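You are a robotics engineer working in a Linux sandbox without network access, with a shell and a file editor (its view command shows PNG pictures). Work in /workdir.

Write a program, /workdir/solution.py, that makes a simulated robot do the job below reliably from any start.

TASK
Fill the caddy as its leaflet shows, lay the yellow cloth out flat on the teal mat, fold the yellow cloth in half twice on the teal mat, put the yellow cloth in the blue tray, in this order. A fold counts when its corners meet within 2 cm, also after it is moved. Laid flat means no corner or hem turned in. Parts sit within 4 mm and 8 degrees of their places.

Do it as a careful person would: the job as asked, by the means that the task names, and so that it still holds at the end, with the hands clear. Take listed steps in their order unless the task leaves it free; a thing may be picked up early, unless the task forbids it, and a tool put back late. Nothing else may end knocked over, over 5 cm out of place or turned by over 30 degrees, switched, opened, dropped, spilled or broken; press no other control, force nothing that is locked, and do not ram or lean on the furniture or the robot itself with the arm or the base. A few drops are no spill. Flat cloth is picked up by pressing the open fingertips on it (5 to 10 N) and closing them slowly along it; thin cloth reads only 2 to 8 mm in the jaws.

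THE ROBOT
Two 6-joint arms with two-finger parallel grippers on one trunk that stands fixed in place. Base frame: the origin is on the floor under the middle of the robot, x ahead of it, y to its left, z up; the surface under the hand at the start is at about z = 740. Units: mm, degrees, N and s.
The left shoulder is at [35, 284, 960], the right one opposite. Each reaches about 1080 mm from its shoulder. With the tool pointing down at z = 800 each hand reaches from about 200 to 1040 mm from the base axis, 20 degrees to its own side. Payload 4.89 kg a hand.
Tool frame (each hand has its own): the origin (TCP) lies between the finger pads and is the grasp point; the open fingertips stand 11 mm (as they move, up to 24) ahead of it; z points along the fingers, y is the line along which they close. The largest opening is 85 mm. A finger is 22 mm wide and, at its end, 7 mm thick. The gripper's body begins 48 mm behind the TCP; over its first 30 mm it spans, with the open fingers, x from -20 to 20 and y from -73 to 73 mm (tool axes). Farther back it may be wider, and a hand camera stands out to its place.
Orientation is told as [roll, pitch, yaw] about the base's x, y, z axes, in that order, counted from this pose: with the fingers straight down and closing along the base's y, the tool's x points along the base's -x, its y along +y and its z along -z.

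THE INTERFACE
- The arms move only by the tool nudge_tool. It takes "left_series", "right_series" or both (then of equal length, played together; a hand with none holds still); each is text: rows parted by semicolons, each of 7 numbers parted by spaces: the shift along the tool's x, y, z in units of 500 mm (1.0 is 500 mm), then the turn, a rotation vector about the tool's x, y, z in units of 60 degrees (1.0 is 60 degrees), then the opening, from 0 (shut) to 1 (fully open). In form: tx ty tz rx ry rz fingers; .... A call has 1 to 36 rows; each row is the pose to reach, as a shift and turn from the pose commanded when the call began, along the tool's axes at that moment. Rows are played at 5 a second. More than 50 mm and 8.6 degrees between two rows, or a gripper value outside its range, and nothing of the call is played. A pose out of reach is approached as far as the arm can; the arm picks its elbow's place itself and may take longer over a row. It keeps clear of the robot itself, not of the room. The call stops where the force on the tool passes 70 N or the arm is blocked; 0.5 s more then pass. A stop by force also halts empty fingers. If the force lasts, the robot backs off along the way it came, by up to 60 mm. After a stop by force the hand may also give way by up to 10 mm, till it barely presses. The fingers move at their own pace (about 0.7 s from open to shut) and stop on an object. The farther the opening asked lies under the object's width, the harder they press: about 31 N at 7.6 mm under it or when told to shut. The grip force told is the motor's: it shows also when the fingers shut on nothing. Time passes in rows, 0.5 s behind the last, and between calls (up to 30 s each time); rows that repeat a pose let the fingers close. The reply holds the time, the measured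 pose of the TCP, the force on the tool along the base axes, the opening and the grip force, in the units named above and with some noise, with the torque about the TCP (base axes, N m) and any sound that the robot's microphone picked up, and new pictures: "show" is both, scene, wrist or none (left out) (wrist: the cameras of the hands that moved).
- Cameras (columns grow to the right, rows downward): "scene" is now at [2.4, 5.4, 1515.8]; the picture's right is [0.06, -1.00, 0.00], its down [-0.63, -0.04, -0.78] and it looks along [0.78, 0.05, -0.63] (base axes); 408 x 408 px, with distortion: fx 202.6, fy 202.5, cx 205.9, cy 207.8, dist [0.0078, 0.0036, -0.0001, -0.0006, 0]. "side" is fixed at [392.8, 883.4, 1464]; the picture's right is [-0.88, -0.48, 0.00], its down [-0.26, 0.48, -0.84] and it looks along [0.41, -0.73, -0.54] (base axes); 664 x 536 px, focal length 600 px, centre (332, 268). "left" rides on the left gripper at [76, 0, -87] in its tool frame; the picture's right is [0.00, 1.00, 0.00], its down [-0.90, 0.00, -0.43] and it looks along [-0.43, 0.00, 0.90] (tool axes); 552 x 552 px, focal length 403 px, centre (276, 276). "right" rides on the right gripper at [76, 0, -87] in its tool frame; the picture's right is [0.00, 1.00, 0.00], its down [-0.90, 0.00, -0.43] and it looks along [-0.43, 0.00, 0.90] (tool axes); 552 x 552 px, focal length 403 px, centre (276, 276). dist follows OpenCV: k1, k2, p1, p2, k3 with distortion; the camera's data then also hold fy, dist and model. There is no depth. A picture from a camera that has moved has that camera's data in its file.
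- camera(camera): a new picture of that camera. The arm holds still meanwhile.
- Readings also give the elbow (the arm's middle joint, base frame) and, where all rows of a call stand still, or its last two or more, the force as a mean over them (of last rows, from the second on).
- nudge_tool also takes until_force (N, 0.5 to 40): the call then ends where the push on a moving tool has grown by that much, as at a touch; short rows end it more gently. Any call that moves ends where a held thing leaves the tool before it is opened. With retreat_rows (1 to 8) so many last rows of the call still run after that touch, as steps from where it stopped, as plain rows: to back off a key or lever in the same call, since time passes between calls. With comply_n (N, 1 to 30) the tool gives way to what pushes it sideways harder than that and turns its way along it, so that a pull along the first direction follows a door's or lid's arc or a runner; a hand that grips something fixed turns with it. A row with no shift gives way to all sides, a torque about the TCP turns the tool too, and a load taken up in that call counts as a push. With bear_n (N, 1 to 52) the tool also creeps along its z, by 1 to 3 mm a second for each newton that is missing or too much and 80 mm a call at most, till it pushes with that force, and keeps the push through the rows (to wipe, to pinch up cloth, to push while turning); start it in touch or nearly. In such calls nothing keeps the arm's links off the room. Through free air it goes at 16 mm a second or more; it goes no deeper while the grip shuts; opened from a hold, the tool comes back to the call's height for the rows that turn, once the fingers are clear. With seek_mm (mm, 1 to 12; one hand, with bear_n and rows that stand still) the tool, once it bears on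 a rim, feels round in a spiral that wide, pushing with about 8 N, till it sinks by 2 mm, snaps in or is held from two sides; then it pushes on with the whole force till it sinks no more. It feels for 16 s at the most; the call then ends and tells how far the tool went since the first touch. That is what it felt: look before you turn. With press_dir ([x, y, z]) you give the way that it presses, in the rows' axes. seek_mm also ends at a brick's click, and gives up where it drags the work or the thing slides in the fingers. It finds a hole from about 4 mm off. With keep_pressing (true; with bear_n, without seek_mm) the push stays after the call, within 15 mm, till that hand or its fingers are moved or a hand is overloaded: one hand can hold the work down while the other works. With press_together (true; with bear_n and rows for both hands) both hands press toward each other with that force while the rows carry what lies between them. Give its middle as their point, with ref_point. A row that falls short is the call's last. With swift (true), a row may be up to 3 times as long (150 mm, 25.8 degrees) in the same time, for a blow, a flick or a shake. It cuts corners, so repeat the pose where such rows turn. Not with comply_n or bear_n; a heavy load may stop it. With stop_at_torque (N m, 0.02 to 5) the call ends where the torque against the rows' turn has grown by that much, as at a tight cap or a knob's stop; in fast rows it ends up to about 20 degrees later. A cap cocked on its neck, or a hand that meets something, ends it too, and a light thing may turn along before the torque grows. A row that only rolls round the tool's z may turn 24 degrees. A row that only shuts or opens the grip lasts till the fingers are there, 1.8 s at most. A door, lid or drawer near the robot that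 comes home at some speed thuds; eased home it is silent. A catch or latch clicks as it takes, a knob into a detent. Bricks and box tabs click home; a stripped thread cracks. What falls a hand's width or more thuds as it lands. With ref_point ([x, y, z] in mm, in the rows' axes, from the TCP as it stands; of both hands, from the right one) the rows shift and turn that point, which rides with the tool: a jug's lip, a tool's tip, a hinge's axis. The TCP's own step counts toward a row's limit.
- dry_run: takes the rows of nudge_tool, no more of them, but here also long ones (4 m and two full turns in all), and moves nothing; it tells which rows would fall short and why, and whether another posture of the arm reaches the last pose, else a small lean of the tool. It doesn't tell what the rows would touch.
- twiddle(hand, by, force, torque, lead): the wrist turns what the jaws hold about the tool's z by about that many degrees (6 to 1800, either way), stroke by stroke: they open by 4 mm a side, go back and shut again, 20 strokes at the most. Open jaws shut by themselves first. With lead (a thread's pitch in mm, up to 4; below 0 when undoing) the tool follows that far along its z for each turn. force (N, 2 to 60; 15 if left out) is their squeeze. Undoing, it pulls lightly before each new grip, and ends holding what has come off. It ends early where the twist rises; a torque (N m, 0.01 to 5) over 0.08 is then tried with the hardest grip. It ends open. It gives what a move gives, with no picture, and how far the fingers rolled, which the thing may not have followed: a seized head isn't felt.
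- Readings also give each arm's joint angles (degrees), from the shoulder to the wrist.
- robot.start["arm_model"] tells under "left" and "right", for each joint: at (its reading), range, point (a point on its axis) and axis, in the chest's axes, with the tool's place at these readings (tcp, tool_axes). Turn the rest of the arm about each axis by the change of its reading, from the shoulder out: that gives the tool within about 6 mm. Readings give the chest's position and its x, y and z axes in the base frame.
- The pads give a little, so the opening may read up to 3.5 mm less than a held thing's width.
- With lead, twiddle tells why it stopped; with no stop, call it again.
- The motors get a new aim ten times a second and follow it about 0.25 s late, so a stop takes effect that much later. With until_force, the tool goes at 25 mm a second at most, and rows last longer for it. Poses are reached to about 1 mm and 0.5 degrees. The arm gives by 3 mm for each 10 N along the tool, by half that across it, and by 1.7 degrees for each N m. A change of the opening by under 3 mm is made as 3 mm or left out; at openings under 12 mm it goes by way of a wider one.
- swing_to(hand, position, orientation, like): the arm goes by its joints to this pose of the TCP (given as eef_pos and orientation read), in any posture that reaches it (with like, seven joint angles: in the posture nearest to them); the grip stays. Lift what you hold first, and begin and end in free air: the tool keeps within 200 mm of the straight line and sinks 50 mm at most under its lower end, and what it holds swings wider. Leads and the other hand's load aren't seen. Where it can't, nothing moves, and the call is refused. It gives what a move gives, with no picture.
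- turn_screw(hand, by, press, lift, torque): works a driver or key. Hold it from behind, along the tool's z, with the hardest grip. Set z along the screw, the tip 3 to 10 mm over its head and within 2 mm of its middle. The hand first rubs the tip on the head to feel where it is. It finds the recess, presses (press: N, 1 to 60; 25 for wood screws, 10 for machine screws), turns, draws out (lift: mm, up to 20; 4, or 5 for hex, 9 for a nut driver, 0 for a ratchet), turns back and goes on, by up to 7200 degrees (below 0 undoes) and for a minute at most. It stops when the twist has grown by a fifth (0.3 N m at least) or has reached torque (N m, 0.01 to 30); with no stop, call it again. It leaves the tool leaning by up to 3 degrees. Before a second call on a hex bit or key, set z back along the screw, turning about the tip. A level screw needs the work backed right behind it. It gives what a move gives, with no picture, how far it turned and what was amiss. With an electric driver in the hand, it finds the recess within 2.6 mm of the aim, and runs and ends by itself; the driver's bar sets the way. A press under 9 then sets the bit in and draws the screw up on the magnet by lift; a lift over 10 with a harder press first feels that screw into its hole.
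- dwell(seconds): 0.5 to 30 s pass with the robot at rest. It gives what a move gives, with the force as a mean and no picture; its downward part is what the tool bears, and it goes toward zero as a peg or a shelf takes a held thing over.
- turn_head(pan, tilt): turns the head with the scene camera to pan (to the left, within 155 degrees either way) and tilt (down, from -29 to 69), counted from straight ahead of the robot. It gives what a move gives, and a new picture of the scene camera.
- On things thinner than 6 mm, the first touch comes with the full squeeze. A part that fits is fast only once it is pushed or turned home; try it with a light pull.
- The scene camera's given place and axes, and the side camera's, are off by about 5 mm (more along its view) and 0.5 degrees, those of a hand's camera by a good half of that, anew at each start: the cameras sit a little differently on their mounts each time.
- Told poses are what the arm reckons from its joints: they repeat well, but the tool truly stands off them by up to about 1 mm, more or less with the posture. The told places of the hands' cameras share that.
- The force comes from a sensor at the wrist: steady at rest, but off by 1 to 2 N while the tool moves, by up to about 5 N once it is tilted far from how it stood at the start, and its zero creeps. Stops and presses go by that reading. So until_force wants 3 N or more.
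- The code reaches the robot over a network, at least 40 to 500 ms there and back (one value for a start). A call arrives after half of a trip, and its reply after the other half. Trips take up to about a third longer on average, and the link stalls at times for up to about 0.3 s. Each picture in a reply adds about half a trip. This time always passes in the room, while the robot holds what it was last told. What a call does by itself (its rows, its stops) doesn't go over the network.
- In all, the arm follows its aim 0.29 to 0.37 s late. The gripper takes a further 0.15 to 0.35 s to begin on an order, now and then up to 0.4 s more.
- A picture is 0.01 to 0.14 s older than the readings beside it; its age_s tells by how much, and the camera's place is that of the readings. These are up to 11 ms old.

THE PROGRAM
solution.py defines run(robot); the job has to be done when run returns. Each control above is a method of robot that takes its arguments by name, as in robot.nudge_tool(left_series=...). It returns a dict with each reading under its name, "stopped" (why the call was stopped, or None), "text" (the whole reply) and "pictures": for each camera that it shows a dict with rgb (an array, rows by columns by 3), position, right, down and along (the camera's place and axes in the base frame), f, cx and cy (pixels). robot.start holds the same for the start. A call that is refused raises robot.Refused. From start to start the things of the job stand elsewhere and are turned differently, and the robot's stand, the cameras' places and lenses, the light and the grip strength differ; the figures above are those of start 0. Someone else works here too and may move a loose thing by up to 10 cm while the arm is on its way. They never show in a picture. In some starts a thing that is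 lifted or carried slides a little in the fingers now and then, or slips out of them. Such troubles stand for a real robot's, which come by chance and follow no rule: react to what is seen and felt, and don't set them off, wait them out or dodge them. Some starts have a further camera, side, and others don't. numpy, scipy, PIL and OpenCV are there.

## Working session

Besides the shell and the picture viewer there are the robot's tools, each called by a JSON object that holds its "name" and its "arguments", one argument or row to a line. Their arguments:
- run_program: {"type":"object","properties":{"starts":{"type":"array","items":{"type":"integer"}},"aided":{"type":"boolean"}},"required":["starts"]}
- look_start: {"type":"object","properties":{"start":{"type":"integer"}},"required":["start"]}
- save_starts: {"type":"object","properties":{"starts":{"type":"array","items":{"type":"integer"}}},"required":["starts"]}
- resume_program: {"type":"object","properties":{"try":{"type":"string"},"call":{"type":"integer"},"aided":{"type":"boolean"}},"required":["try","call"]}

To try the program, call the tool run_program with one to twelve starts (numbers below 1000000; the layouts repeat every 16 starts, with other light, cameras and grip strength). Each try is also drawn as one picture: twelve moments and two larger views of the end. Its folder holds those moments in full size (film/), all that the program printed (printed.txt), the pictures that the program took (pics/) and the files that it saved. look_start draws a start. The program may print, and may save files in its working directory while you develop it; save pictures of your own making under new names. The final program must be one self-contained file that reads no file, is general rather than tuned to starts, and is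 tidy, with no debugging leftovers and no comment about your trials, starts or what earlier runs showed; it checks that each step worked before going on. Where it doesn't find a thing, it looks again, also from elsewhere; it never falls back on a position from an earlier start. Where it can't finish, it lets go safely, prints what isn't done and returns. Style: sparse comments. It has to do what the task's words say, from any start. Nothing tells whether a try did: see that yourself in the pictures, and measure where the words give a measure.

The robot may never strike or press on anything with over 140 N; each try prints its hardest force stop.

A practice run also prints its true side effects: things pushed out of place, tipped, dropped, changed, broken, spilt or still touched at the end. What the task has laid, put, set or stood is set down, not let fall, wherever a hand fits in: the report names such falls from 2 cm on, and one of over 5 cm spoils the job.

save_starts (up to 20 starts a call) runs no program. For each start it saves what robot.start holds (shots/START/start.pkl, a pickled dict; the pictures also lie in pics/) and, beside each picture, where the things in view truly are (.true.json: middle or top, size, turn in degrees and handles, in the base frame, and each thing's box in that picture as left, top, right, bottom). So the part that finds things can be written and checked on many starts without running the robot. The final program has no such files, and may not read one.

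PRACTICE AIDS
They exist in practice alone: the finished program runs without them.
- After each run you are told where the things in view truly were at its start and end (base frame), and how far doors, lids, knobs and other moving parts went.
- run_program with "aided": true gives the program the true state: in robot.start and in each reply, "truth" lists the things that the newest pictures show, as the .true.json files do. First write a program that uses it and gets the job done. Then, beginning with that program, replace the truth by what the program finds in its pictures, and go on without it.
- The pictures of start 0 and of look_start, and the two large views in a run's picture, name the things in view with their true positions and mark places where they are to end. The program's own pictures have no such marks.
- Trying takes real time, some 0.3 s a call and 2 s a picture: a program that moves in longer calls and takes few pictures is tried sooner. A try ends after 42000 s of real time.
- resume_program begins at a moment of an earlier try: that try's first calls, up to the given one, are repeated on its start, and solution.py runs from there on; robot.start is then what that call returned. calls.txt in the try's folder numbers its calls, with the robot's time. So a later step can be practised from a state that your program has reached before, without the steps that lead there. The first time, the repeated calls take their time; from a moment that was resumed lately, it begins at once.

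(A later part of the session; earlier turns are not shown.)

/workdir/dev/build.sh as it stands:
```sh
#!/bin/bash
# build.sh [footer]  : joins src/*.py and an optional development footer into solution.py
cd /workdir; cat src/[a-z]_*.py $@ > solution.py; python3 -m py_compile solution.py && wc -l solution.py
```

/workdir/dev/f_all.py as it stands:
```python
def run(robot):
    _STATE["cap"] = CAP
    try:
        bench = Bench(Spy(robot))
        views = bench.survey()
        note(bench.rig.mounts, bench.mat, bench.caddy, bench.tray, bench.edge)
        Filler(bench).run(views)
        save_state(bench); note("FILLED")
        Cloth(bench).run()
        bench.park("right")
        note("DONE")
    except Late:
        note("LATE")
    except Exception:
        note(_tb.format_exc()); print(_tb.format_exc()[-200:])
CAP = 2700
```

```bash
cd /workdir && cat dev/mock.py dev/osheet.py dev/util.py dev/f_x.py dev/sub.py
```

```text
import sys,pickle,time,traceback; sys.path.insert(0,'/workdir/dev')
from util import *
from scipy.spatial.transform import Rotation as Ro
N=load(); globals().update(N); VERB=sys.argv[2:3]==['v']
N['note']=lambda *a,**k: VERB and print(*[str(x)[:150] for x in a]) if str(a[0]) not in('press','closed','stretch') else None
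def box(c,a,b): return np.array(c)+np.array([[-1,1],[-1,-1],[1,-1],[1,1]])*[a/2,b/2]
def balls(arm,pose):
    A=axes_of(pose); b=hand_balls(50)[-5:]; c=pose[:3]-arm.tool*A[:,2]; out=at(toward(arm.bearing(c)),0); ac=np.cross(UP,out); link=unit(np.cross(A[:,2],ac))
    w2=c-arm.wrist*link; w1=w2-arm.offset*ac*.95; inn=unit(w2-w1); v=w1-arm.base; r,z=v@out,v[2]; d=min(np.hypot(r,z),816)
    a=np.arctan2(z,r)+np.arccos(np.clip((425**2+d*d-392**2)/(2*425*d),-1,1)); el=arm.base+425*(np.cos(a)*out+np.sin(a)*UP)
    P=[c-15*A[:,2],c+35*A[:,2],w2-15*link,w2+35*link,w1-15*inn,w1+45*inn]+[w1+t*(el-w1) for t in(.2,.4,.6,.8,1)]
    return np.vstack([np.c_[b[:,:3]@A.T+pose[:3],b[:,3]],np.c_[P,np.full(len(P),46)]])
class Mock:
    def __init__(s,start):
        s.start=pickle.load(open(f'/workdir/shots/{start}/start.pkl','rb')); s.T=truth(start); s.y0=s.T['teal mat']['top'][1]
        s.P={h:pose_of(s.start[h+'_eef_pos']) for h in HANDS}; s.g={h:85. for h in HANDS}; s.n=0; s.arms={h:Arm(s.start,h) for h in HANDS}; s.t=0; s.bad={}; s.taut=335
    def rep(s,stopped=None):
        r={'stopped':stopped,'text':''}
        for h in HANDS:
            p=s.P[h]; tip=backed(p,-tip_ahead(s.g[h]))[2]-11*abs(axes_of(p)[2,0])
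            r.update({h+'_eef_pos':p[:3],h+'_orientation':[p[5],-p[4],p[3]],h+'_finger_gap':max(s.g[h],2.),h+'_wrist_force':[0,0,max(0,743-tip)/.3*(p[0]>585)],h+'_ft_torque':[0,0,0],h+'_gripper_force':0})
        return r
    def flag(s,what,v):
        k=(what,'/'.join(f'{f.name}:{f.lineno}' for f in traceback.extract_stack() if f.name not in('<module>','one','run','nudge_tool','flag','play','move','go','g','spread','check'))[-60:]); s.bad[k]=round(min(s.bad.get(k,1e9),v))
    def nudge_tool(s,until_force=None,**k):
        s.n+=1; R={h:np.array([list(map(float,r.split())) for r in k[h+'_series'].split(';')]) for h in HANDS if h+'_series' in k}; P0=dict(s.P)
        n=len(next(iter(R.values()))); assert n<=36 and all(len(r)==n for r in R.values()); s.t+=.8
        for i in range(n):
            s.t+=.2
            for h in R:
                r=R[h][i]; A=axes_of(P0[h]); last=s.P[h]
                p=pose_with(P0[h][:3]+A@r[:3]*500,A@Ro.from_rotvec(r[3:6]*60,degrees=True).as_matrix())
                assert norm(p[:3]-last[:3])<=50 and np.degrees(Ro.from_matrix(axes_of(p).T@axes_of(last)).magnitude())<=8.6,(p,last)
                sp,roll=s.arms[h].solve(p)
                if sp<0 or abs(roll)>170: s.flag('REACH'+h,min(sp,170-abs(roll)))
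                s.P[h]=p; s.g[h]=r[6]*85
                if p[2]<950 and p[0]>600 and (c:=s.b.clearance([p],round(s.g[h],-1))[0])<8: s.flag('room'+h,c)
            W=[balls(s.arms[h],s.P[h]) for h in HANDS]
            d=(np.linalg.norm(W[0][:,None,:3]-W[1][:,:3],axis=2)-W[0][:,3:]-W[1][:,3]).min()
            if d<35: s.flag('hands',d)
            if until_force and (any(s.rep()[h+'_wrist_force'][2]>3 for h in R) or len(R)>1 and s.P['left'][2]>1000 and norm(s.P['left'][:3]-s.P['right'][:3])>s.taut): return s.rep('force')
        return s.rep()
    def camera(s,camera):
        p=s.P[camera]; A=axes_of(p); C=A@CAMERA_AXES; pos=p[:3]+A@CAMERA
        pic=dict(rgb=np.full((552,552,3),200,np.uint8),position=pos,right=C[:,0],down=C[:,1],along=C[:,2],f=403.,cx=276.,cy=276.)
        v=View(pic)
        for poly,z,col in ((box((820,s.y0),380,380),742,(30,130,130)),(box((730,s.y0-335),220,220),755,(40,80,170)),(s.c+(820,s.y0),743,(210,180,50))):
            cv2.fillPoly(pic['rgb'],[(v.project(np.c_[poly,np.full(len(poly),z)])*16).astype(np.int32)],col,cv2.LINE_AA,4)
        return {**s.rep(),'pictures':{camera:pic}}
def one(start):
    m=Mock(start); b=m.b=Bench(m); T=m.T; y0=m.y0; b.rig.gains={h:np.ones(3) for h in HANDS}; b.rig.mounts={h:np.zeros(6) for h in HANDS}
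    b.mat=stand((820,y0),740); b.tray=stand((730,y0-335),740); b.edge=-240.
    b.caddy=stand(T["pouring caddy"]["centre"],740,T["pouring caddy"]["yaw"]); b.block=stand(T["rod block"]["centre"],740,T["rod block"]["yaw"])
    for p in b.parts: w=placed(p.seat,b.caddy); p.where=stand(w,w[2],b.caddy[3])
    c=np.array(T['yellow cloth']['own_corners'])[:,:2]-(820,y0); m.c=np.array([c[3],c[3]+80*toward(heading(c[0]-c[3])-15),c[0],c[1],c[1]+(60,40),c[3]+(35,-90)])
    C=Cloth(b); F=C.fingers; yc=C.lane
    def hook(o,name,fn,before=False):
        f=getattr(o,name)
        def g(*a,**k):
            if before: fn(*a,**k)
            r=f(*a,**k)
            if not before: fn(*a,**k)
            return r
        setattr(o,name,g)
    def put(c): m.c=np.array(c,float)
    kite=lambda L,sd:np.array([(30,0),(-110,60),(-160,55),(-215,10),(-150,-60)])*(L/245,1)+(45-30*L/245,yc-15+sd*35)+(0,0)
    seq=iter(([kite(150,-1),kite(300,1)] if len(sys.argv)>3 else [kite(265,-1)])+[np.array([(5,160),(-205,20),(5,-160)])+(0,yc-15),box((-65,yc-15),275,275)])
    def trailed(hands): put(next(seq)); m.taut=335 if len(hands)==1 else 275
    hook(C,'trail',trailed)
    def slid(p,gap,shift,angle=0): mid=middle_of(p); put((m.c-mid)@spin(angle)[:2,:2].T+mid+shift); print('slide',shift.round(),round(angle),end='; ')
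    hook(F,'slide',slid)
    seen=iter([box((-25,yc),288,288),box((-77,yc),146,290),box((-98,yc),148,148)])
    hook(C,'see',lambda *a:(put(next(seen)),print('see',m.n,round(m.t),end='; ')),True)
    lows=iter([None,box((-65,yc),160,290),box((-85,yc),160,146),box((-90,-335),148,148)])
    def took(*a):
        c=next(lows)
        if c is not None: put(c)
    hook(C,'take_hem',took)
    sd=C.set_down
    def set_down():
        if sys.exc_info()[0]: traceback.print_exc(limit=-2); raise SystemExit
        sd()
    C.set_down=set_down
    t=time.time(); C.run(); b.park('right'); print('\nstart',start,y0,'ok',m.n,round(m.t),round(time.time()-t))
    for k,v in m.bad.items(): print('   ',*k,v)
if __name__=='__main__':
    for s in sys.argv[1].split(','): one(int(s))
import sys,os,re; sys.path.insert(0,'/workdir/dev')
from util import *
# osheet.py RUN STARTS TAGS [first count cols scale]: outline drawings
run,starts,tags=sys.argv[1:4]; a=sys.argv[4:]+['0','99','8','.42'][len(sys.argv)-4:]
ims=[];lab=[]
for s in starts.split(','):
    d=f'/workdir/runs/{run}_start{s}'; ns=[int(m[0]) for m in re.findall(r'^\[(\d+) \S+ \S+\] @(%s) '%tags,open(d+'/log.txt').read(),re.M)]
    ns=[n for n in ns if os.path.exists(f'{d}/o_{n:04d}.jpg')][int(a[0]):][:int(a[1])]
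    for n in ns: ims.append(f'{d}/o_{n:04d}.jpg'); lab.append(f'{s}:{n}')
sheet(ims,int(a[2]),scale=float(a[3]),labels=lab)
import json,glob,numpy as np,cv2
from PIL import Image
def pic(path):
    d=json.load(open(path[:-4]+'.json')); d={k:(np.array(v,float) if isinstance(v,list) else v) for k,v in d.items()}
    d['rgb']=np.array(Image.open(path).convert('RGB')); return d
def truth(s):
    T={}
    for f in glob.glob(f'/workdir/shots/{s}/pics/*.true.json'):
        for t in json.load(open(f))['things']: T[t['name']]=t
    return T
def sheet(ims,cols,out='/workdir/out/m.png',scale=1,labels=None):
    ims=[np.array(Image.open(i).convert('RGB')) if isinstance(i,str) else i for i in ims]
    ims=[np.dstack([i]*3) if i.ndim==2 else i for i in ims]
    ims=[cv2.resize(np.ascontiguousarray(i).astype(np.uint8),None,fx=scale,fy=scale,interpolation=cv2.INTER_AREA if scale<1 else cv2.INTER_CUBIC) for i in ims]
    h=max(i.shape[0] for i in ims);w=max(i.shape[1] for i in ims)
    S=np.zeros((h*((len(ims)-1)//cols+1),w*cols,3),np.uint8)
    for k,i in enumerate(ims):
        if labels: cv2.putText(i,str(labels[k]),(4,16),0,.5,(255,0,0),2)
        S[k//cols*h:k//cols*h+i.shape[0],k%cols*w:k%cols*w+i.shape[1]]=i
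    Image.fromarray(S).save(out)
def load():
    ns={}
    for f in sorted(glob.glob('/workdir/src/[a-z]_*.py')): exec(compile(open(f).read(),f,'exec'),ns)
    return ns
def draw(view,pts,im=None,col=(0,255,0),k=1):
    if im is None: im=cv2.resize(view.rgb.astype(np.uint8),None,fx=k,fy=k,interpolation=cv2.INTER_CUBIC)
    for u,v in view.project(pts):
        if abs(u)<1e4 and abs(v)<1e4: cv2.circle(im,(int(((u+.5)*k-.5)*16),int(((v+.5)*k-.5)*16)),16,col,-1,cv2.LINE_AA,4)
    return im
def run(robot):
    try:
        bench = resumed(robot, "034_start1"); c = Cloth(bench)
        strip = c.see(np.array([-90.0, -20.0]), 3)
        c.put_away(c.fold_again(strip))
        note("@@end")
    except Late:
        note("LATE")
    except Exception:
        note(_tb.format_exc()); print(_tb.format_exc()[-200:]); note("@@end")
def sub(f,a,b):
    f='/workdir/src/'+f if '/' not in f else f
    s=open(f).read(); assert s.count(a)==1,(f,a,s.count(a)); open(f,'w').write(s.replace(a,b))
def between(f,a,b,new):
    f='/workdir/src/'+f if '/' not in f else f
    s=open(f).read(); assert s.count(a)==1,(f,a,s.count(a)); i=s.index(a); j=s.index(b,i+1) if b else len(s); open(f,'w').write(s[:i]+new+s[j:])
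```

```bash
cd /workdir && python3 dev/mock.py 0 v short 2>&1 | grep -v swept | cut -c1-220 | tail -40
```

```text
Traceback (most recent call last):
  File "/workdir/src/h_cloth.py", line 244, in open_out
    self.take_tip(free, outline)
    ~~~~~~~~~~~~~^^^^^^^^^^^^^^^
  File "/workdir/src/h_cloth.py", line 149, in take_tip
    raise Setback("the cloth does not slide")
Setback: the cloth does not slide
@find 2 0.21
@hover [ 125.82161298 -192.06895021] [ 110.19561437 -232.47721877] [ 114. -236.] [10.5907] 7.275634649431565
@@pinched [ 114. -236.] 61.88865803962798 0 2.0
@trailed 0.12 136.08287701852555 False
@tip 136.08518632621042
pressed [(np.float64(8.997095905681476), array([0., 0., 0.]))]
@@slid [-163.08518633    0.        ] 0.0 None [(array([-221.07681945,  -39.80640541,   13.30538547]), array([0., 0., 0.]))]
slide [-163.    0.] 0; @tip -27.09532859701227
@@under [array([-243.       ,  -41.8903673])]
@@scooped
@@clamped [2.0]
@trailed 0.23 -13.02960124472358 False
@tip -13.013189563777303
@tip -13.043398538417705
@tip -13.040094497006123
@tip -13.041598453266886
@tip -13.00524334628625
@tip -13.045684314961306
@tip -13.03024423375345
@tip -13.715620189885584
@@SETBACK the cloth does not slide
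```

```bash
cd /workdir && sed -i 's/^CAP = .*/CAP = 4500/' dev/f_all.py && dev/build.sh dev/f_common.py dev/f_all.py
```

```text
1906 solution.py
```

{"name": "run_program", "arguments": {
  "starts": [0,1,2,3,4,5,6,7,10,11,13,14],
  "aided": true
}}

```text
start 0: the program ran to its end; ended at 598 s after 285 calls; force stops 0; side effects: pour cloth is still touched; picture: runs/039_start0/film.png
truly, at the start (base frame, mm): pouring caddy middle [871.0, 415.0, 762.0], turned 125.0 degrees; three-well mould middle [823.0, -18.0, 750.0], turned 68.0 degrees; pink silicone cup middle [654.0, -118.0, 773.0], turned -98.0 degrees; pink mica pot middle [838.0, 134.0, 762.0], turned 105.0 degrees; pink stirring rod middle [633.0, 283.0, 800.0], turned 4.0 degrees; white silicone cup middle [962.0, 85.0, 773.0], turned 92.0 degrees; white mica pot middle [765.0, 91.0, 762.0], turned -23.0 degrees; white stirring rod middle [629.0, 339.0, 800.0], turned 4.0 degrees; yellow cloth middle [979.0, -329.0, 760.0], its own corners [[910.0, -360.0, 743.0], [994.0, -433.0, 750.0], [1000.0, -312.0, 784.0], [946.0, -191.0, 741.0]], 27% lying open; teal mat top [820.0, 0.0, 742.0], turned -90.0 degrees; pour tray top [730.0, -335.0, 744.0], turned -90.0 degrees; rod block middle [631.0, 311.0, 757.0], turned -86.0 degrees; blue tray middle [730.0, -335.0, 751.0], turned -90.0 degrees
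truly, at the end (base frame, mm): pouring caddy middle [871.0, 415.0, 762.0], turned 125.0 degrees; three-well mould middle [910.0, 443.0, 760.0], turned 126.0 degrees; pink silicone cup middle [882.0, 327.0, 783.0], turned -73.0 degrees; pink mica pot middle [959.0, 372.0, 772.0], turned 90.0 degrees; pink stirring rod middle [844.0, 366.0, 807.0], turned 9.0 degrees; white silicone cup middle [792.0, 455.0, 783.0], turned 78.0 degrees; white mica pot middle [861.0, 513.0, 772.0], turned -28.0 degrees; white stirring rod middle [817.0, 406.0, 807.0], turned -1.0 degrees; yellow cloth middle [752.0, -121.0, 755.0], its own corners [[706.0, -131.0, 743.0], [911.0, -151.0, 859.0], [702.0, -53.0, 743.0], [557.0, -100.0, 729.0]], 64% lying open; teal mat top [820.0, 0.0, 742.0], turned -90.0 degrees; pour tray top [730.0, -335.0, 744.0], turned -90.0 degrees; blue tray middle [730.0, -335.0, 751.0], turned -90.0 degrees
           ~~~~~~~~~~~~^^
Refused: row 1 steps farther than a row can; nothing moved

start 1: the program ran to its end; ended at 408 s after 209 calls; force stops 0; side effects: pour cloth is still touched; picture: runs/039_start1/film.png
truly, at the start (base frame, mm): pouring caddy middle [867.0, 452.0, 762.0], turned -172.0 degrees; three-well mould middle [768.0, 32.0, 750.0], turned -7.0 degrees; pink silicone cup middle [750.0, 111.0, 773.0], turned 74.0 degrees; pink mica pot middle [704.0, -55.0, 762.0], turned 145.0 degrees; pink stirring rod middle [663.0, 392.0, 800.0], turned -19.0 degrees; white silicone cup middle [860.0, 281.0, 773.0], turned 78.0 degrees; white mica pot middle [760.0, 190.0, 762.0], turned -24.0 degrees; white stirring rod middle [681.0, 445.0, 800.0], turned -19.0 degrees; yellow cloth middle [964.0, -273.0, 759.0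], its own corners [[906.0, -261.0, 741.0], [949.0, -367.0, 741.0], [938.0, -366.0, 764.0], [1051.0, -158.0, 741.0]], 28% lying open; teal mat top [820.0, 100.0, 742.0], turned -90.0 degrees; pour tray top [730.0, -235.0, 744.0], turned -90.0 degrees; blue tray middle [730.0, -235.0, 751.0], turned -90.0 degrees; rod block middle [672.0, 418.0, 757.0], turned -109.0 degrees
truly, at the end (base frame, mm): pouring caddy middle [867.0, 452.0, 762.0], turned -172.0 degrees; three-well mould middle [860.0, 498.0, 760.0], turned -172.0 degrees; pink silicone cup middle [950.0, 421.0, 783.0], turned 92.0 degrees; pink mica pot middle [945.0, 510.0, 772.0], turned -168.0 degrees; pink stirring rod middle [897.0, 405.0, 807.0], turned 19.0 degrees; white silicone cup middle [795.0, 400.0, 783.0], turned 85.0 degrees; white mica pot middle [775.0, 487.0, 772.0], turned 24.0 degrees; white stirring rod middle [849.0, 398.0, 807.0], turned 29.0 degrees; yellow cloth middle [752.0, 152.0, 755.0], its own corners [[709.0, 153.0, 743.0], [918.0, 200.0, 850.0], [704.0, 124.0, 743.0], [558.0, 119.0, 738.0]], 55% lying open; teal mat top [820.0, 100.0, 742.0], turned -90.0 degrees; pour tray top [730.0, -235.0, 744.0], turned -90.0 degrees; caddy leaflet middle [1137.0, 391.0, 873.0], turned -98.0 degrees; rod block middle [672.0, 418.0, 757.0], turned -109.0 degrees
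           ~~~~~~~~~~~~^^
Refused: row 1 steps farther than a row can; nothing moved

start 2: the program ran to its end; ended at 811 s after 413 calls; force stops 0; side effects: none; picture: runs/039_start2/film.png
truly, at the start (base frame, mm): pouring caddy middle [872.0, 392.0, 762.0], turned -68.0 degrees; three-well mould middle [881.0, 78.0, 750.0], turned -19.0 degrees; pink silicone cup middle [729.0, 196.0, 773.0], turned -57.0 degrees; pink mica pot middle [854.0, -30.0, 762.0], turned -94.0 degrees; pink stirring rod middle [669.0, 284.0, 800.0], turned -21.0 degrees; white silicone cup middle [700.0, -109.0, 773.0], turned -5.0 degrees; white mica pot middle [870.0, 175.0, 762.0], turned -87.0 degrees; white stirring rod middle [689.0, 337.0, 800.0], turned -21.0 degrees; yellow cloth middle [958.0, -337.0, 766.0], its own corners [[901.0, -353.0, 746.0], [967.0, -440.0, 749.0], [917.0, -349.0, 783.0], [956.0, -204.0, 741.0]], 22% lying open; teal mat top [820.0, 0.0, 742.0], turned -90.0 degrees; pour tray top [730.0, -335.0, 744.0], turned -90.0 degrees; rod block middle [679.0, 311.0, 757.0], turned -111.0 degrees; blue tray middle [730.0, -335.0, 751.0], turned -90.0 degrees
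truly, at the end (base frame, mm): pouring caddy middle [872.0, 392.0, 762.0], turned -68.0 degrees; three-well mould middle [828.0, 374.0, 760.0], turned -68.0 degrees; pink silicone cup middle [882.0, 479.0, 783.0], turned -69.0 degrees; pink mica pot middle [796.0, 455.0, 772.0], turned -112.0 degrees; pink stirring rod middle [910.0, 433.0, 807.0], turned -129.0 degrees; white silicone cup middle [939.0, 336.0, 783.0], turned -2.0 degrees; white mica pot middle [860.0, 295.0, 772.0], turned -116.0 degrees; white stirring rod middle [927.0, 388.0, 807.0], turned -169.0 degrees; yellow cloth middle [721.0, -335.0, 751.0], its own corners [[792.0, -408.0, 748.0], [770.0, -402.0, 745.0], [782.0, -407.0, 748.0], [783.0, -387.0, 744.0]], 25% lying open; teal mat top [820.0, 0.0, 742.0], turned -90.0 degrees; pour tray top [730.0, -335.0, 744.0], turned -90.0 degrees; rod block middle [679.0, 311.0, 757.0], turned -111.0 degrees; blue tray middle [730.0, -335.0, 751.0], turned -90.0 degrees

start 3: the program ran to its end; ended at 414 s after 203 calls; force stops 0; side effects: pour cloth is still touched; picture: runs/039_start3/film.png
truly, at the start (base frame, mm): pouring caddy middle [857.0, 603.0, 762.0], turned 168.0 degrees; three-well mould middle [876.0, 88.0, 750.0], turned -162.0 degrees; pink silicone cup middle [886.0, 303.0, 773.0], turned 136.0 degrees; pink mica pot middle [726.0, 116.0, 762.0], turned -56.0 degrees; pink stirring rod middle [634.0, 433.0, 800.0], turned -1.0 degrees; white silicone cup middle [675.0, 349.0, 773.0], turned -83.0 degrees; white mica pot middle [735.0, 225.0, 762.0], turned 131.0 degrees; white stirring rod middle [635.0, 489.0, 800.0], turned -1.0 degrees; yellow cloth middle [959.0, -214.0, 761.0], its own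 corners [[880.0, -217.0, 741.0], [910.0, -323.0, 752.0], [971.0, -279.0, 795.0], [999.0, -83.0, 741.0]], 30% lying open; teal mat top [820.0, 150.0, 742.0], turned -90.0 degrees; pour tray top [730.0, -185.0, 744.0], turned -90.0 degrees; rod block middle [634.0, 461.0, 757.0], turned -91.0 degrees; blue tray middle [730.0, -185.0, 751.0], turned -90.0 degrees
truly, at the end (base frame, mm): pouring caddy middle [857.0, 603.0, 762.0], turned 168.0 degrees; three-well mould middle [866.0, 649.0, 760.0], turned 168.0 degrees; pink silicone cup middle [925.0, 546.0, 783.0], turned 154.0 degrees; pink mica pot middle [950.0, 631.0, 772.0], turned -28.0 degrees; white silicone cup middle [772.0, 578.0, 783.0], turned -63.0 degrees; white mica pot middle [782.0, 667.0, 772.0], turned 159.0 degrees; white stirring rod middle [822.0, 559.0, 807.0], turned 8.0 degrees; yellow cloth middle [765.0, 192.0, 752.0], its own corners [[702.0, 255.0, 745.0], [913.0, 242.0, 854.0], [815.0, 0.0, 745.0], [563.0, 158.0, 737.0]], 81% lying open; teal mat top [820.0, 150.0, 742.0], turned -90.0 degrees; pour tray top [730.0, -185.0, 744.0], turned -90.0 degrees; caddy leaflet middle [1152.0, 428.0, 873.0], turned -94.0 degrees; rod block middle [634.0, 461.0, 757.0], turned -91.0 degrees; blue tray middle [730.0, -185.0, 751.0], turned -90.0 degrees
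           ~~~~~~~~~~~~^^
Refused: row 1 steps farther than a row can; nothing moved

start 4: the program ran to its end; ended at 361 s after 168 calls; force stops 0; side effects: pour cloth is still touched; picture: runs/039_start4/film.png
truly, at the start (base frame, mm): pouring caddy middle [876.0, 397.0, 762.0], turned -30.0 degrees; three-well mould middle [870.0, 27.0, 750.0], turned 90.0 degrees; pink silicone cup middle [750.0, 107.0, 773.0], turned -6.0 degrees; pink mica pot middle [736.0, -65.0, 762.0], turned 111.0 degrees; pink stirring rod middle [673.0, 272.0, 800.0], turned 5.0 degrees; white silicone cup middle [656.0, 150.0, 773.0], turned -59.0 degrees; white mica pot middle [900.0, 182.0, 762.0], turned 57.0 degrees; white stirring rod middle [669.0, 328.0, 800.0], turned 5.0 degrees; yellow cloth middle [992.0, -373.0, 761.0], its own corners [[938.0, -397.0, 747.0], [1024.0, -474.0, 755.0], [1074.0, -416.0, 786.0], [963.0, -240.0, 741.0]], 25% lying open; teal mat top [820.0, 0.0, 742.0], turned -90.0 degrees; pour tray top [730.0, -335.0, 744.0], turned -90.0 degrees; rod block middle [671.0, 300.0, 757.0], turned -85.0 degrees; blue tray middle [730.0, -335.0, 751.0], turned -90.0 degrees
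truly, at the end (base frame, mm): pouring caddy middle [876.0, 397.0, 762.0], turned -30.0 degrees; three-well mould middle [853.0, 356.0, 760.0], turned -30.0 degrees; pink silicone cup middle [830.0, 472.0, 783.0], turned 12.0 degrees; pink mica pot middle [778.0, 399.0, 772.0], turned 141.0 degrees; pink stirring rod middle [881.0, 452.0, 807.0], turned -66.0 degrees; white silicone cup middle [965.0, 393.0, 783.0], turned -40.0 degrees; white mica pot middle [927.0, 312.0, 772.0], turned 67.0 degrees; white stirring rod middle [922.0, 427.0, 807.0], turned -86.0 degrees; yellow cloth middle [734.0, -92.0, 766.0], its own corners [[655.0, -110.0, 743.0], [560.0, -110.0, 737.0], [671.0, -72.0, 744.0], [814.0, -155.0, 820.0]], 30% lying open; teal mat top [820.0, 0.0, 742.0], turned -90.0 degrees; pour tray top [730.0, -335.0, 744.0], turned -90.0 degrees; blue tray middle [730.0, -335.0, 751.0], turned -90.0 degrees
           ~~~~~~~~~~~~^^
Refused: row 1 steps farther than a row can; nothing moved

start 5: the program ran to its end; ended at 939 s after 480 calls; force stops 0; side effects: none; picture: runs/039_start5/film.png
truly, at the start (base frame, mm): pouring caddy middle [894.0, 521.0, 762.0], turned 104.0 degrees; three-well mould middle [755.0, 160.0, 750.0], turned -10.0 degrees; pink silicone cup middle [707.0, 57.0, 773.0], turned -32.0 degrees; pink mica pot middle [969.0, 168.0, 762.0], turned 134.0 degrees; pink stirring rod middle [652.0, 350.0, 800.0], turned -8.0 degrees; white silicone cup middle [799.0, -57.0, 773.0], turned -155.0 degrees; white mica pot middle [705.0, 236.0, 762.0], turned 54.0 degrees; white stirring rod middle [660.0, 406.0, 800.0], turned -8.0 degrees; yellow cloth middle [975.0, -199.0, 758.0], its own corners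 [[913.0, -185.0, 741.0], [937.0, -309.0, 741.0], [969.0, -299.0, 741.0], [1067.0, -85.0, 741.0]], 31% lying open; teal mat top [820.0, 100.0, 742.0], turned -90.0 degrees; pour tray top [730.0, -235.0, 744.0], turned -90.0 degrees; rod block middle [656.0, 378.0, 757.0], turned -98.0 degrees; blue tray middle [730.0, -235.0, 751.0], turned -90.0 degrees
truly, at the end (base frame, mm): pouring caddy middle [894.0, 521.0, 762.0], turned 104.0 degrees; three-well mould middle [940.0, 532.0, 760.0], turned 103.0 degrees; pink silicone cup middle [872.0, 436.0, 783.0], turned -38.0 degrees; pink mica pot middle [961.0, 450.0, 772.0], turned 107.0 degrees; pink stirring rod middle [851.0, 486.0, 807.0], turned -5.0 degrees; white silicone cup middle [834.0, 586.0, 783.0], turned -80.0 degrees; white mica pot middle [919.0, 615.0, 772.0], turned 128.0 degrees; white stirring rod middle [839.0, 532.0, 807.0], turned 6.0 degrees; yellow cloth middle [730.0, -238.0, 749.0], its own corners [[789.0, -312.0, 747.0], [786.0, -298.0, 744.0], [807.0, -306.0, 747.0], [800.0, -307.0, 749.0]], 27% lying open; teal mat top [820.0, 100.0, 742.0], turned -90.0 degrees; pour tray top [730.0, -235.0, 744.0], turned -90.0 degrees; rod block middle [656.0, 378.0, 757.0], turned -98.0 degrees; blue tray middle [730.0, -235.0, 751.0], turned -90.0 degrees

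start 6: the program ran to its end; ended at 1959 s after 844 calls; force stops 0; side effects: none; picture: runs/039_start6/film.png
truly, at the start (base frame, mm): pouring caddy middle [906.0, 602.0, 762.0], turned -97.0 degrees; three-well mould middle [874.0, 244.0, 750.0], turned -80.0 degrees; pink silicone cup middle [783.0, 276.0, 773.0], turned 179.0 degrees; pink mica pot middle [906.0, 110.0, 762.0], turned -49.0 degrees; pink stirring rod middle [685.0, 500.0, 800.0], turned -28.0 degrees; white silicone cup middle [688.0, 347.0, 773.0], turned -108.0 degrees; white mica pot middle [723.0, 63.0, 762.0], turned -12.0 degrees; white stirring rod middle [712.0, 550.0, 800.0], turned -28.0 degrees; yellow cloth middle [959.0, -151.0, 762.0], its own corners [[894.0, -136.0, 741.0], [931.0, -242.0, 756.0], [1002.0, -158.0, 767.0], [1000.0, -22.0, 741.0]], 25% lying open; teal mat top [820.0, 200.0, 742.0], turned -90.0 degrees; pour tray top [730.0, -135.0, 744.0], turned -90.0 degrees; rod block middle [698.0, 525.0, 757.0], turned -118.0 degrees; blue tray middle [730.0, -135.0, 751.0], turned -90.0 degrees
truly, at the end (base frame, mm): pouring caddy middle [906.0, 602.0, 762.0], turned -97.0 degrees; three-well mould middle [860.0, 607.0, 760.0], turned -97.0 degrees; pink silicone cup middle [957.0, 674.0, 783.0], turned -136.0 degrees; pink mica pot middle [870.0, 692.0, 772.0], turned 14.0 degrees; pink stirring rod middle [959.0, 620.0, 807.0], turned 105.0 degrees; white silicone cup middle [938.0, 519.0, 783.0], turned -84.0 degrees; white mica pot middle [850.0, 522.0, 772.0], turned 62.0 degrees; white stirring rod middle [954.0, 572.0, 807.0], turned 95.0 degrees; yellow cloth middle [738.0, 45.0, 748.0], its own corners [[563.0, 108.0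, 748.0], [649.0, 60.0, 748.0], [861.0, 16.0, 742.0], [708.0, 64.0, 745.0]], 32% lying open; teal mat top [820.0, 200.0, 742.0], turned -90.0 degrees; pour tray top [730.0, -135.0, 744.0], turned -90.0 degrees; rod block middle [699.0, 525.0, 757.0], turned -118.0 degrees; blue tray middle [730.0, -135.0, 751.0], turned -90.0 degrees
e "solution.py", line 1460, in run
    flat = self.spread()
  File "solution.py", line 1716, in spread
    raise Trouble("the cloth will not lie flat")
<run_path>.Trouble: the cloth will not lie flat

start 7: the program ran to its end; ended at 994 s after 507 calls; force stops 0; side effects: none; picture: runs/039_start7/film.png
truly, at the start (base frame, mm): pouring caddy middle [879.0, 517.0, 762.0], turned 165.0 degrees; three-well mould middle [808.0, -54.0, 750.0], turned -15.0 degrees; pink silicone cup middle [690.0, 229.0, 773.0], turned 69.0 degrees; pink mica pot middle [920.0, 185.0, 762.0], turned 30.0 degrees; pink stirring rod middle [651.0, 403.0, 800.0], turned -15.0 degrees; white silicone cup middle [761.0, 112.0, 773.0], turned -66.0 degrees; white mica pot middle [865.0, 99.0, 762.0], turned 176.0 degrees; white stirring rod middle [665.0, 457.0, 800.0], turned -15.0 degrees; yellow cloth middle [971.0, -245.0, 762.0], its own corners [[905.0, -247.0, 753.0], [953.0, -346.0, 748.0], [910.0, -248.0, 756.0], [1039.0, -139.0, 741.0]], 21% lying open; teal mat top [820.0, 100.0, 742.0], turned -90.0 degrees; pour tray top [730.0, -235.0, 744.0], turned -90.0 degrees; blue tray middle [730.0, -235.0, 751.0], turned -90.0 degrees; rod block middle [658.0, 430.0, 757.0], turned -105.0 degrees
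truly, at the end (base frame, mm): pouring caddy middle [879.0, 517.0, 762.0], turned 165.0 degrees; three-well mould middle [891.0, 562.0, 760.0], turned 165.0 degrees; pink silicone cup middle [943.0, 456.0, 783.0], turned 84.0 degrees; pink mica pot middle [974.0, 541.0, 772.0], turned 55.0 degrees; pink stirring rod middle [889.0, 462.0, 807.0], turned 1.0 degrees; white silicone cup middle [792.0, 496.0, 783.0], turned -40.0 degrees; white mica pot middle [807.0, 584.0, 772.0], turned -159.0 degrees; white stirring rod middle [843.0, 474.0, 807.0], turned 1.0 degrees; yellow cloth middle [730.0, -234.0, 747.0], its own corners [[794.0, -307.0, 745.0], [804.0, -294.0, 745.0], [806.0, -299.0, 745.0], [801.0, -302.0, 749.0]], 27% lying open; teal mat top [820.0, 100.0, 742.0], turned -90.0 degrees; pour tray top [730.0, -235.0, 744.0], turned -90.0 degrees; rod block middle [658.0, 430.0, 757.0], turned -105.0 degrees; blue tray middle [730.0, -235.0, 751.0], turned -90.0 degrees

start 10: the program ran to its end; ended at 1707 s after 682 calls; force stops 0; side effects: pour cloth on the floor; picture: runs/039_start10/film.png
truly, at the start (base frame, mm): pouring caddy middle [911.0, 379.0, 762.0], turned -98.0 degrees; three-well mould middle [624.0, -85.0, 750.0], turned -128.0 degrees; pink silicone cup middle [897.0, -70.0, 773.0], turned -158.0 degrees; pink mica pot middle [830.0, 149.0, 762.0], turned 12.0 degrees; pink stirring rod middle [684.0, 283.0, 800.0], turned 15.0 degrees; white silicone cup middle [740.0, -137.0, 773.0], turned -103.0 degrees; white mica pot middle [758.0, -47.0, 762.0], turned -63.0 degrees; white stirring rod middle [669.0, 338.0, 800.0], turned 15.0 degrees; yellow cloth middle [938.0, -380.0, 765.0], its own corners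 [[866.0, -401.0, 742.0], [942.0, -492.0, 746.0], [889.0, -453.0, 769.0], [926.0, -274.0, 741.0]], 21% lying open; teal mat top [820.0, 0.0, 742.0], turned -90.0 degrees; pour tray top [730.0, -335.0, 744.0], turned -90.0 degrees; rod block middle [676.0, 311.0, 757.0], turned -75.0 degrees; blue tray middle [730.0, -335.0, 751.0], turned -90.0 degrees
truly, at the end (base frame, mm): pouring caddy middle [911.0, 379.0, 762.0], turned -98.0 degrees; three-well mould middle [866.0, 386.0, 760.0], turned -97.0 degrees; pink silicone cup middle [963.0, 451.0, 783.0], turned -86.0 degrees; pink mica pot middle [876.0, 470.0, 772.0], turned 75.0 degrees; pink stirring rod middle [965.0, 396.0, 807.0], turned 157.0 degrees; white silicone cup middle [943.0, 296.0, 783.0], turned -41.0 degrees; white mica pot middle [854.0, 300.0, 772.0], turned 50.0 degrees; white stirring rod middle [958.0, 348.0, 807.0], turned 138.0 degrees; yellow cloth middle [503.0, -42.0, 12.0], its own corners [[442.0, 94.0, 1.0], [639.0, -88.0, 1.0], [392.0, -25.0, 1.0], [556.0, -22.0, 2.0]], 35% lying open; teal mat top [820.0, 0.0, 742.0], turned -90.0 degrees; pour tray top [730.0, -335.0, 744.0], turned -90.0 degrees; rod block middle [676.0, 311.0, 757.0], turned -75.0 degrees; blue tray middle [730.0, -335.0, 751.0], turned -90.0 degrees
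e "solution.py", line 1460, in run
    flat = self.spread()
  File "solution.py", line 1716, in spread
    raise Trouble("the cloth will not lie flat")
<run_path>.Trouble: the cloth will not lie flat

start 11: the program ran to its end; ended at 904 s after 458 calls; force stops 0; side effects: none; picture: runs/039_start11/film.png
truly, at the start (base frame, mm): pouring caddy middle [874.0, 144.0, 762.0], turned 143.0 degrees; three-well mould middle [943.0, -182.0, 750.0], turned -42.0 degrees; pink silicone cup middle [784.0, -338.0, 773.0], turned 67.0 degrees; pink mica pot middle [784.0, -256.0, 762.0], turned 27.0 degrees; pink stirring rod middle [630.0, 22.0, 800.0], turned -5.0 degrees; white silicone cup middle [872.0, -64.0, 773.0], turned 111.0 degrees; white mica pot middle [771.0, -146.0, 762.0], turned 103.0 degrees; white stirring rod middle [635.0, 78.0, 800.0], turned -5.0 degrees; yellow cloth middle [1008.0, -530.0, 767.0], its own corners [[928.0, -543.0, 749.0], [989.0, -647.0, 748.0], [1004.0, -607.0, 780.0], [997.0, -400.0, 741.0]], 21% lying open; teal mat top [820.0, -200.0, 742.0], turned -90.0 degrees; pour tray top [730.0, -535.0, 744.0], turned -90.0 degrees; rod block middle [633.0, 50.0, 757.0], turned -95.0 degrees; blue tray middle [730.0, -535.0, 751.0], turned -90.0 degrees
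truly, at the end (base frame, mm): pouring caddy middle [874.0, 144.0, 762.0], turned 143.0 degrees; three-well mould middle [902.0, 181.0, 760.0], turned 143.0 degrees; pink silicone cup middle [911.0, 64.0, 783.0], turned 94.0 degrees; pink mica pot middle [972.0, 131.0, 772.0], turned 61.0 degrees; pink stirring rod middle [863.0, 90.0, 807.0], turned 18.0 degrees; white silicone cup middle [785.0, 157.0, 783.0], turned 123.0 degrees; white mica pot middle [833.0, 233.0, 772.0], turned 126.0 degrees; white stirring rod middle [825.0, 118.0, 807.0], turned 28.0 degrees; yellow cloth middle [722.0, -531.0, 749.0], its own corners [[780.0, -458.0, 745.0], [800.0, -462.0, 747.0], [800.0, -461.0, 746.0], [797.0, -471.0, 745.0]], 26% lying open; teal mat top [820.0, -200.0, 742.0], turned -90.0 degrees; pour tray top [730.0, -535.0, 744.0], turned -90.0 degrees; blue tray middle [730.0, -535.0, 751.0], turned -90.0 degrees; rod block middle [633.0, 50.0, 757.0], turned -95.0 degrees

start 13: the program ran to its end; ended at 754 s after 393 calls; force stops 0; side effects: none; picture: runs/039_start13/film.png
truly, at the start (base frame, mm): pouring caddy middle [886.0, 447.0, 762.0], turned -160.0 degrees; three-well mould middle [793.0, -15.0, 750.0], turned 20.0 degrees; pink silicone cup middle [831.0, 171.0, 773.0], turned 139.0 degrees; pink mica pot middle [658.0, 106.0, 762.0], turned -159.0 degrees; pink stirring rod middle [658.0, 333.0, 800.0], turned 21.0 degrees; white silicone cup middle [937.0, 131.0, 773.0], turned -99.0 degrees; white mica pot middle [703.0, 209.0, 762.0], turned -118.0 degrees; white stirring rod middle [637.0, 385.0, 800.0], turned 21.0 degrees; yellow cloth middle [985.0, -227.0, 764.0], its own corners [[918.0, -233.0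, 741.0], [997.0, -319.0, 745.0], [968.0, -317.0, 741.0], [972.0, -110.0, 741.0]], 20% lying open; teal mat top [820.0, 100.0, 742.0], turned -90.0 degrees; pour tray top [730.0, -235.0, 744.0], turned -90.0 degrees; rod block middle [648.0, 359.0, 757.0], turned -69.0 degrees; blue tray middle [730.0, -235.0, 751.0], turned -90.0 degrees
truly, at the end (base frame, mm): pouring caddy middle [886.0, 447.0, 762.0], turned -160.0 degrees; three-well mould middle [870.0, 491.0, 760.0], turned -160.0 degrees; pink silicone cup middle [973.0, 434.0, 783.0], turned 159.0 degrees; pink mica pot middle [951.0, 520.0, 772.0], turned -119.0 degrees; pink stirring rod middle [926.0, 409.0, 807.0], turned 81.0 degrees; white silicone cup middle [827.0, 382.0, 783.0], turned -79.0 degrees; white mica pot middle [789.0, 462.0, 772.0], turned -99.0 degrees; white stirring rod middle [880.0, 392.0, 807.0], turned 91.0 degrees; yellow cloth middle [722.0, -237.0, 747.0], its own corners [[776.0, -307.0, 745.0], [799.0, -299.0, 745.0], [800.0, -306.0, 745.0], [796.0, -304.0, 749.0]], 26% lying open; teal mat top [820.0, 100.0, 742.0], turned -90.0 degrees; pour tray top [730.0, -235.0, 744.0], turned -90.0 degrees; rod block middle [648.0, 359.0, 757.0], turned -69.0 degrees; blue tray middle [730.0, -235.0, 751.0], turned -90.0 degrees

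start 14: the program ran to its end; ended at 372 s after 190 calls; force stops 0; side effects: pour cloth is still touched; picture: runs/039_start14/film.png
truly, at the start (base frame, mm): pouring caddy middle [852.0, 527.0, 762.0], turned -167.0 degrees; three-well mould middle [892.0, 170.0, 750.0], turned 21.0 degrees; pink silicone cup middle [903.0, 333.0, 773.0], turned 5.0 degrees; pink mica pot middle [736.0, 61.0, 762.0], turned -141.0 degrees; pink stirring rod middle [666.0, 520.0, 800.0], turned -9.0 degrees; white silicone cup middle [732.0, 235.0, 773.0], turned -31.0 degrees; white mica pot middle [846.0, 250.0, 762.0], turned 179.0 degrees; white stirring rod middle [674.0, 576.0, 800.0], turned -9.0 degrees; yellow cloth middle [996.0, -112.0, 762.0], its own corners [[936.0, -151.0, 743.0], [1026.0, -217.0, 753.0], [964.0, -186.0, 774.0], [970.0, 19.0, 748.0]], 21% lying open; teal mat top [820.0, 200.0, 742.0], turned -90.0 degrees; pour tray top [730.0, -135.0, 744.0], turned -90.0 degrees; rod block middle [670.0, 548.0, 757.0], turned -99.0 degrees; blue tray middle [730.0, -135.0, 751.0], turned -90.0 degrees
truly, at the end (base frame, mm): pouring caddy middle [852.0, 527.0, 762.0], turned -167.0 degrees; three-well mould middle [842.0, 573.0, 760.0], turned -167.0 degrees; pink silicone cup middle [938.0, 504.0, 783.0], turned 17.0 degrees; pink mica pot middle [925.0, 592.0, 772.0], turned -98.0 degrees; pink stirring rod middle [887.0, 484.0, 807.0], turned 24.0 degrees; white silicone cup middle [785.0, 469.0, 783.0], turned -18.0 degrees; white mica pot middle [758.0, 554.0, 772.0], turned -128.0 degrees; white stirring rod middle [839.0, 473.0, 807.0], turned 34.0 degrees; yellow cloth middle [694.0, 244.0, 759.0], its own corners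 [[676.0, 331.0, 743.0], [798.0, 329.0, 846.0], [590.0, 282.0, 767.0], [546.0, 199.0, 756.0]], 40% lying open; teal mat top [820.0, 200.0, 742.0], turned -90.0 degrees; pour tray top [730.0, -135.0, 744.0], turned -90.0 degrees; rod block middle [670.0, 548.0, 757.0], turned -99.0 degrees; caddy leaflet middle [1133.0, 504.0, 873.0], turned -84.0 degrees; blue tray middle [730.0, -135.0, 751.0], turned -90.0 degrees
           ~~~~~~~~~~~~^^
Refused: row 1 steps farther than a row can; nothing moved
```

```bash
cd /workdir; for s in 0 1 3 4 14; do echo == $s; tail -22 runs/039_start$s/log.txt | grep -v '^    \|robot_link' | cut -c1-260 | head -14; done
```

```text
== 0
 ~~~~~~~~~~~~~^^^^^^^^^
 File "solution.py", line 1685, in open_out
 self.take_tip(free, outline)
 ~~~~~~~~~~~~~^^^^^^^^^^^^^^^
 File "solution.py", line 1569, in take_tip
 fingers.clamp({hand: Grip((self.edge - self.STANDOFF, y[np.abs(y - tip[1] < 25].mean()), 2.0, OUTER[hand]})
 ~~~~~~~~~~~~~^^^^^^^^^^^^^^^^^^^^^^^^^^^^^^^^^^^^^^^^^^^^^^^^^^^^^^^^^^^^^^^^^^^^^^^^^^^^^^^^^^^^^^^^^^^^^^^^
 File "solution.py", line 1403, in clamp
 rig.play({hand: list(zip(way, gaps)) for hand, way in poses(*[(8, 0, g) for g in gaps].items()})
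 ~~~~~~~~^^^^^^^^^^^^^^^^^^^^^^^^^^^^^^^^^^^^^^^^^^^^^^^^^^^^^^^^^^^^^^^^^^^^^^^^^^^^^^^^^^^^^^^^^
 File "solution.py", line 523, in play
 self.reply = self.robot.nudge_tool(**series, **options)
 ~~~~~~~~~~~~~~~~~~~~~^^^^^^^^^^^^^^^^^^^^^
 File "solution.py", line 1862, in call
== 1
 ~~~~~~~~~~~~~^^^^^^^^^
 File "solution.py", line 1685, in open_out
 self.take_tip(free, outline)
 ~~~~~~~~~~~~~^^^^^^^^^^^^^^^
 File "solution.py", line 1569, in take_tip
 fingers.clamp({hand: Grip((self.edge - self.STANDOFF, y[np.abs(y - tip[1] < 25].mean()), 2.0, OUTER[hand]})
 ~~~~~~~~~~~~~^^^^^^^^^^^^^^^^^^^^^^^^^^^^^^^^^^^^^^^^^^^^^^^^^^^^^^^^^^^^^^^^^^^^^^^^^^^^^^^^^^^^^^^^^^^^^^^^
 File "solution.py", line 1403, in clamp
 rig.play({hand: list(zip(way, gaps)) for hand, way in poses(*[(8, 0, g) for g in gaps].items()})
 ~~~~~~~~^^^^^^^^^^^^^^^^^^^^^^^^^^^^^^^^^^^^^^^^^^^^^^^^^^^^^^^^^^^^^^^^^^^^^^^^^^^^^^^^^^^^^^^^^
 File "solution.py", line 523, in play
 self.reply = self.robot.nudge_tool(**series, **options)
 ~~~~~~~~~~~~~~~~~~~~~^^^^^^^^^^^^^^^^^^^^^
 File "solution.py", line 1862, in call
== 3
 ~~~~~~~~~~~~~^^^^^^^^^
 File "solution.py", line 1685, in open_out
 self.take_tip(free, outline)
 ~~~~~~~~~~~~~^^^^^^^^^^^^^^^
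 File "solution.py", line 1569, in take_tip
 fingers.clamp({hand: Grip((self.edge - self.STANDOFF, y[np.abs(y - tip[1] < 25].mean()), 2.0, OUTER[hand]})
 ~~~~~~~~~~~~~^^^^^^^^^^^^^^^^^^^^^^^^^^^^^^^^^^^^^^^^^^^^^^^^^^^^^^^^^^^^^^^^^^^^^^^^^^^^^^^^^^^^^^^^^^^^^^^^
 File "solution.py", line 1403, in clamp
 rig.play({hand: list(zip(way, gaps)) for hand, way in poses(*[(8, 0, g) for g in gaps].items()})
 ~~~~~~~~^^^^^^^^^^^^^^^^^^^^^^^^^^^^^^^^^^^^^^^^^^^^^^^^^^^^^^^^^^^^^^^^^^^^^^^^^^^^^^^^^^^^^^^^^
 File "solution.py", line 523, in play
 self.reply = self.robot.nudge_tool(**series, **options)
 ~~~~~~~~~~~~~~~~~~~~~^^^^^^^^^^^^^^^^^^^^^
 File "solution.py", line 1862, in call
== 4
 ~~~~~~~~~~~~~^^^^^^^^^
 File "solution.py", line 1685, in open_out
 self.take_tip(free, outline)
 ~~~~~~~~~~~~~^^^^^^^^^^^^^^^
 File "solution.py", line 1569, in take_tip
 fingers.clamp({hand: Grip((self.edge - self.STANDOFF, y[np.abs(y - tip[1] < 25].mean()), 2.0, OUTER[hand]})
 ~~~~~~~~~~~~~^^^^^^^^^^^^^^^^^^^^^^^^^^^^^^^^^^^^^^^^^^^^^^^^^^^^^^^^^^^^^^^^^^^^^^^^^^^^^^^^^^^^^^^^^^^^^^^^
 File "solution.py", line 1403, in clamp
 rig.play({hand: list(zip(way, gaps)) for hand, way in poses(*[(8, 0, g) for g in gaps].items()})
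 ~~~~~~~~^^^^^^^^^^^^^^^^^^^^^^^^^^^^^^^^^^^^^^^^^^^^^^^^^^^^^^^^^^^^^^^^^^^^^^^^^^^^^^^^^^^^^^^^^
 File "solution.py", line 523, in play
 self.reply = self.robot.nudge_tool(**series, **options)
 ~~~~~~~~~~~~~~~~~~~~~^^^^^^^^^^^^^^^^^^^^^
 File "solution.py", line 1862, in call
== 14
 ~~~~~~~~~~~~~^^^^^^^^^
 File "solution.py", line 1685, in open_out
 self.take_tip(free, outline)
 ~~~~~~~~~~~~~^^^^^^^^^^^^^^^
 File "solution.py", line 1569, in take_tip
 fingers.clamp({hand: Grip((self.edge - self.STANDOFF, y[np.abs(y - tip[1] < 25].mean()), 2.0, OUTER[hand]})
 ~~~~~~~~~~~~~^^^^^^^^^^^^^^^^^^^^^^^^^^^^^^^^^^^^^^^^^^^^^^^^^^^^^^^^^^^^^^^^^^^^^^^^^^^^^^^^^^^^^^^^^^^^^^^^
 File "solution.py", line 1403, in clamp
 rig.play({hand: list(zip(way, gaps)) for hand, way in poses(*[(8, 0, g) for g in gaps].items()})
 ~~~~~~~~^^^^^^^^^^^^^^^^^^^^^^^^^^^^^^^^^^^^^^^^^^^^^^^^^^^^^^^^^^^^^^^^^^^^^^^^^^^^^^^^^^^^^^^^^
 File "solution.py", line 523, in play
 self.reply = self.robot.nudge_tool(**series, **options)
 ~~~~~~~~~~~~~~~~~~~~~^^^^^^^^^^^^^^^^^^^^^
 File "solution.py", line 1862, in call
```

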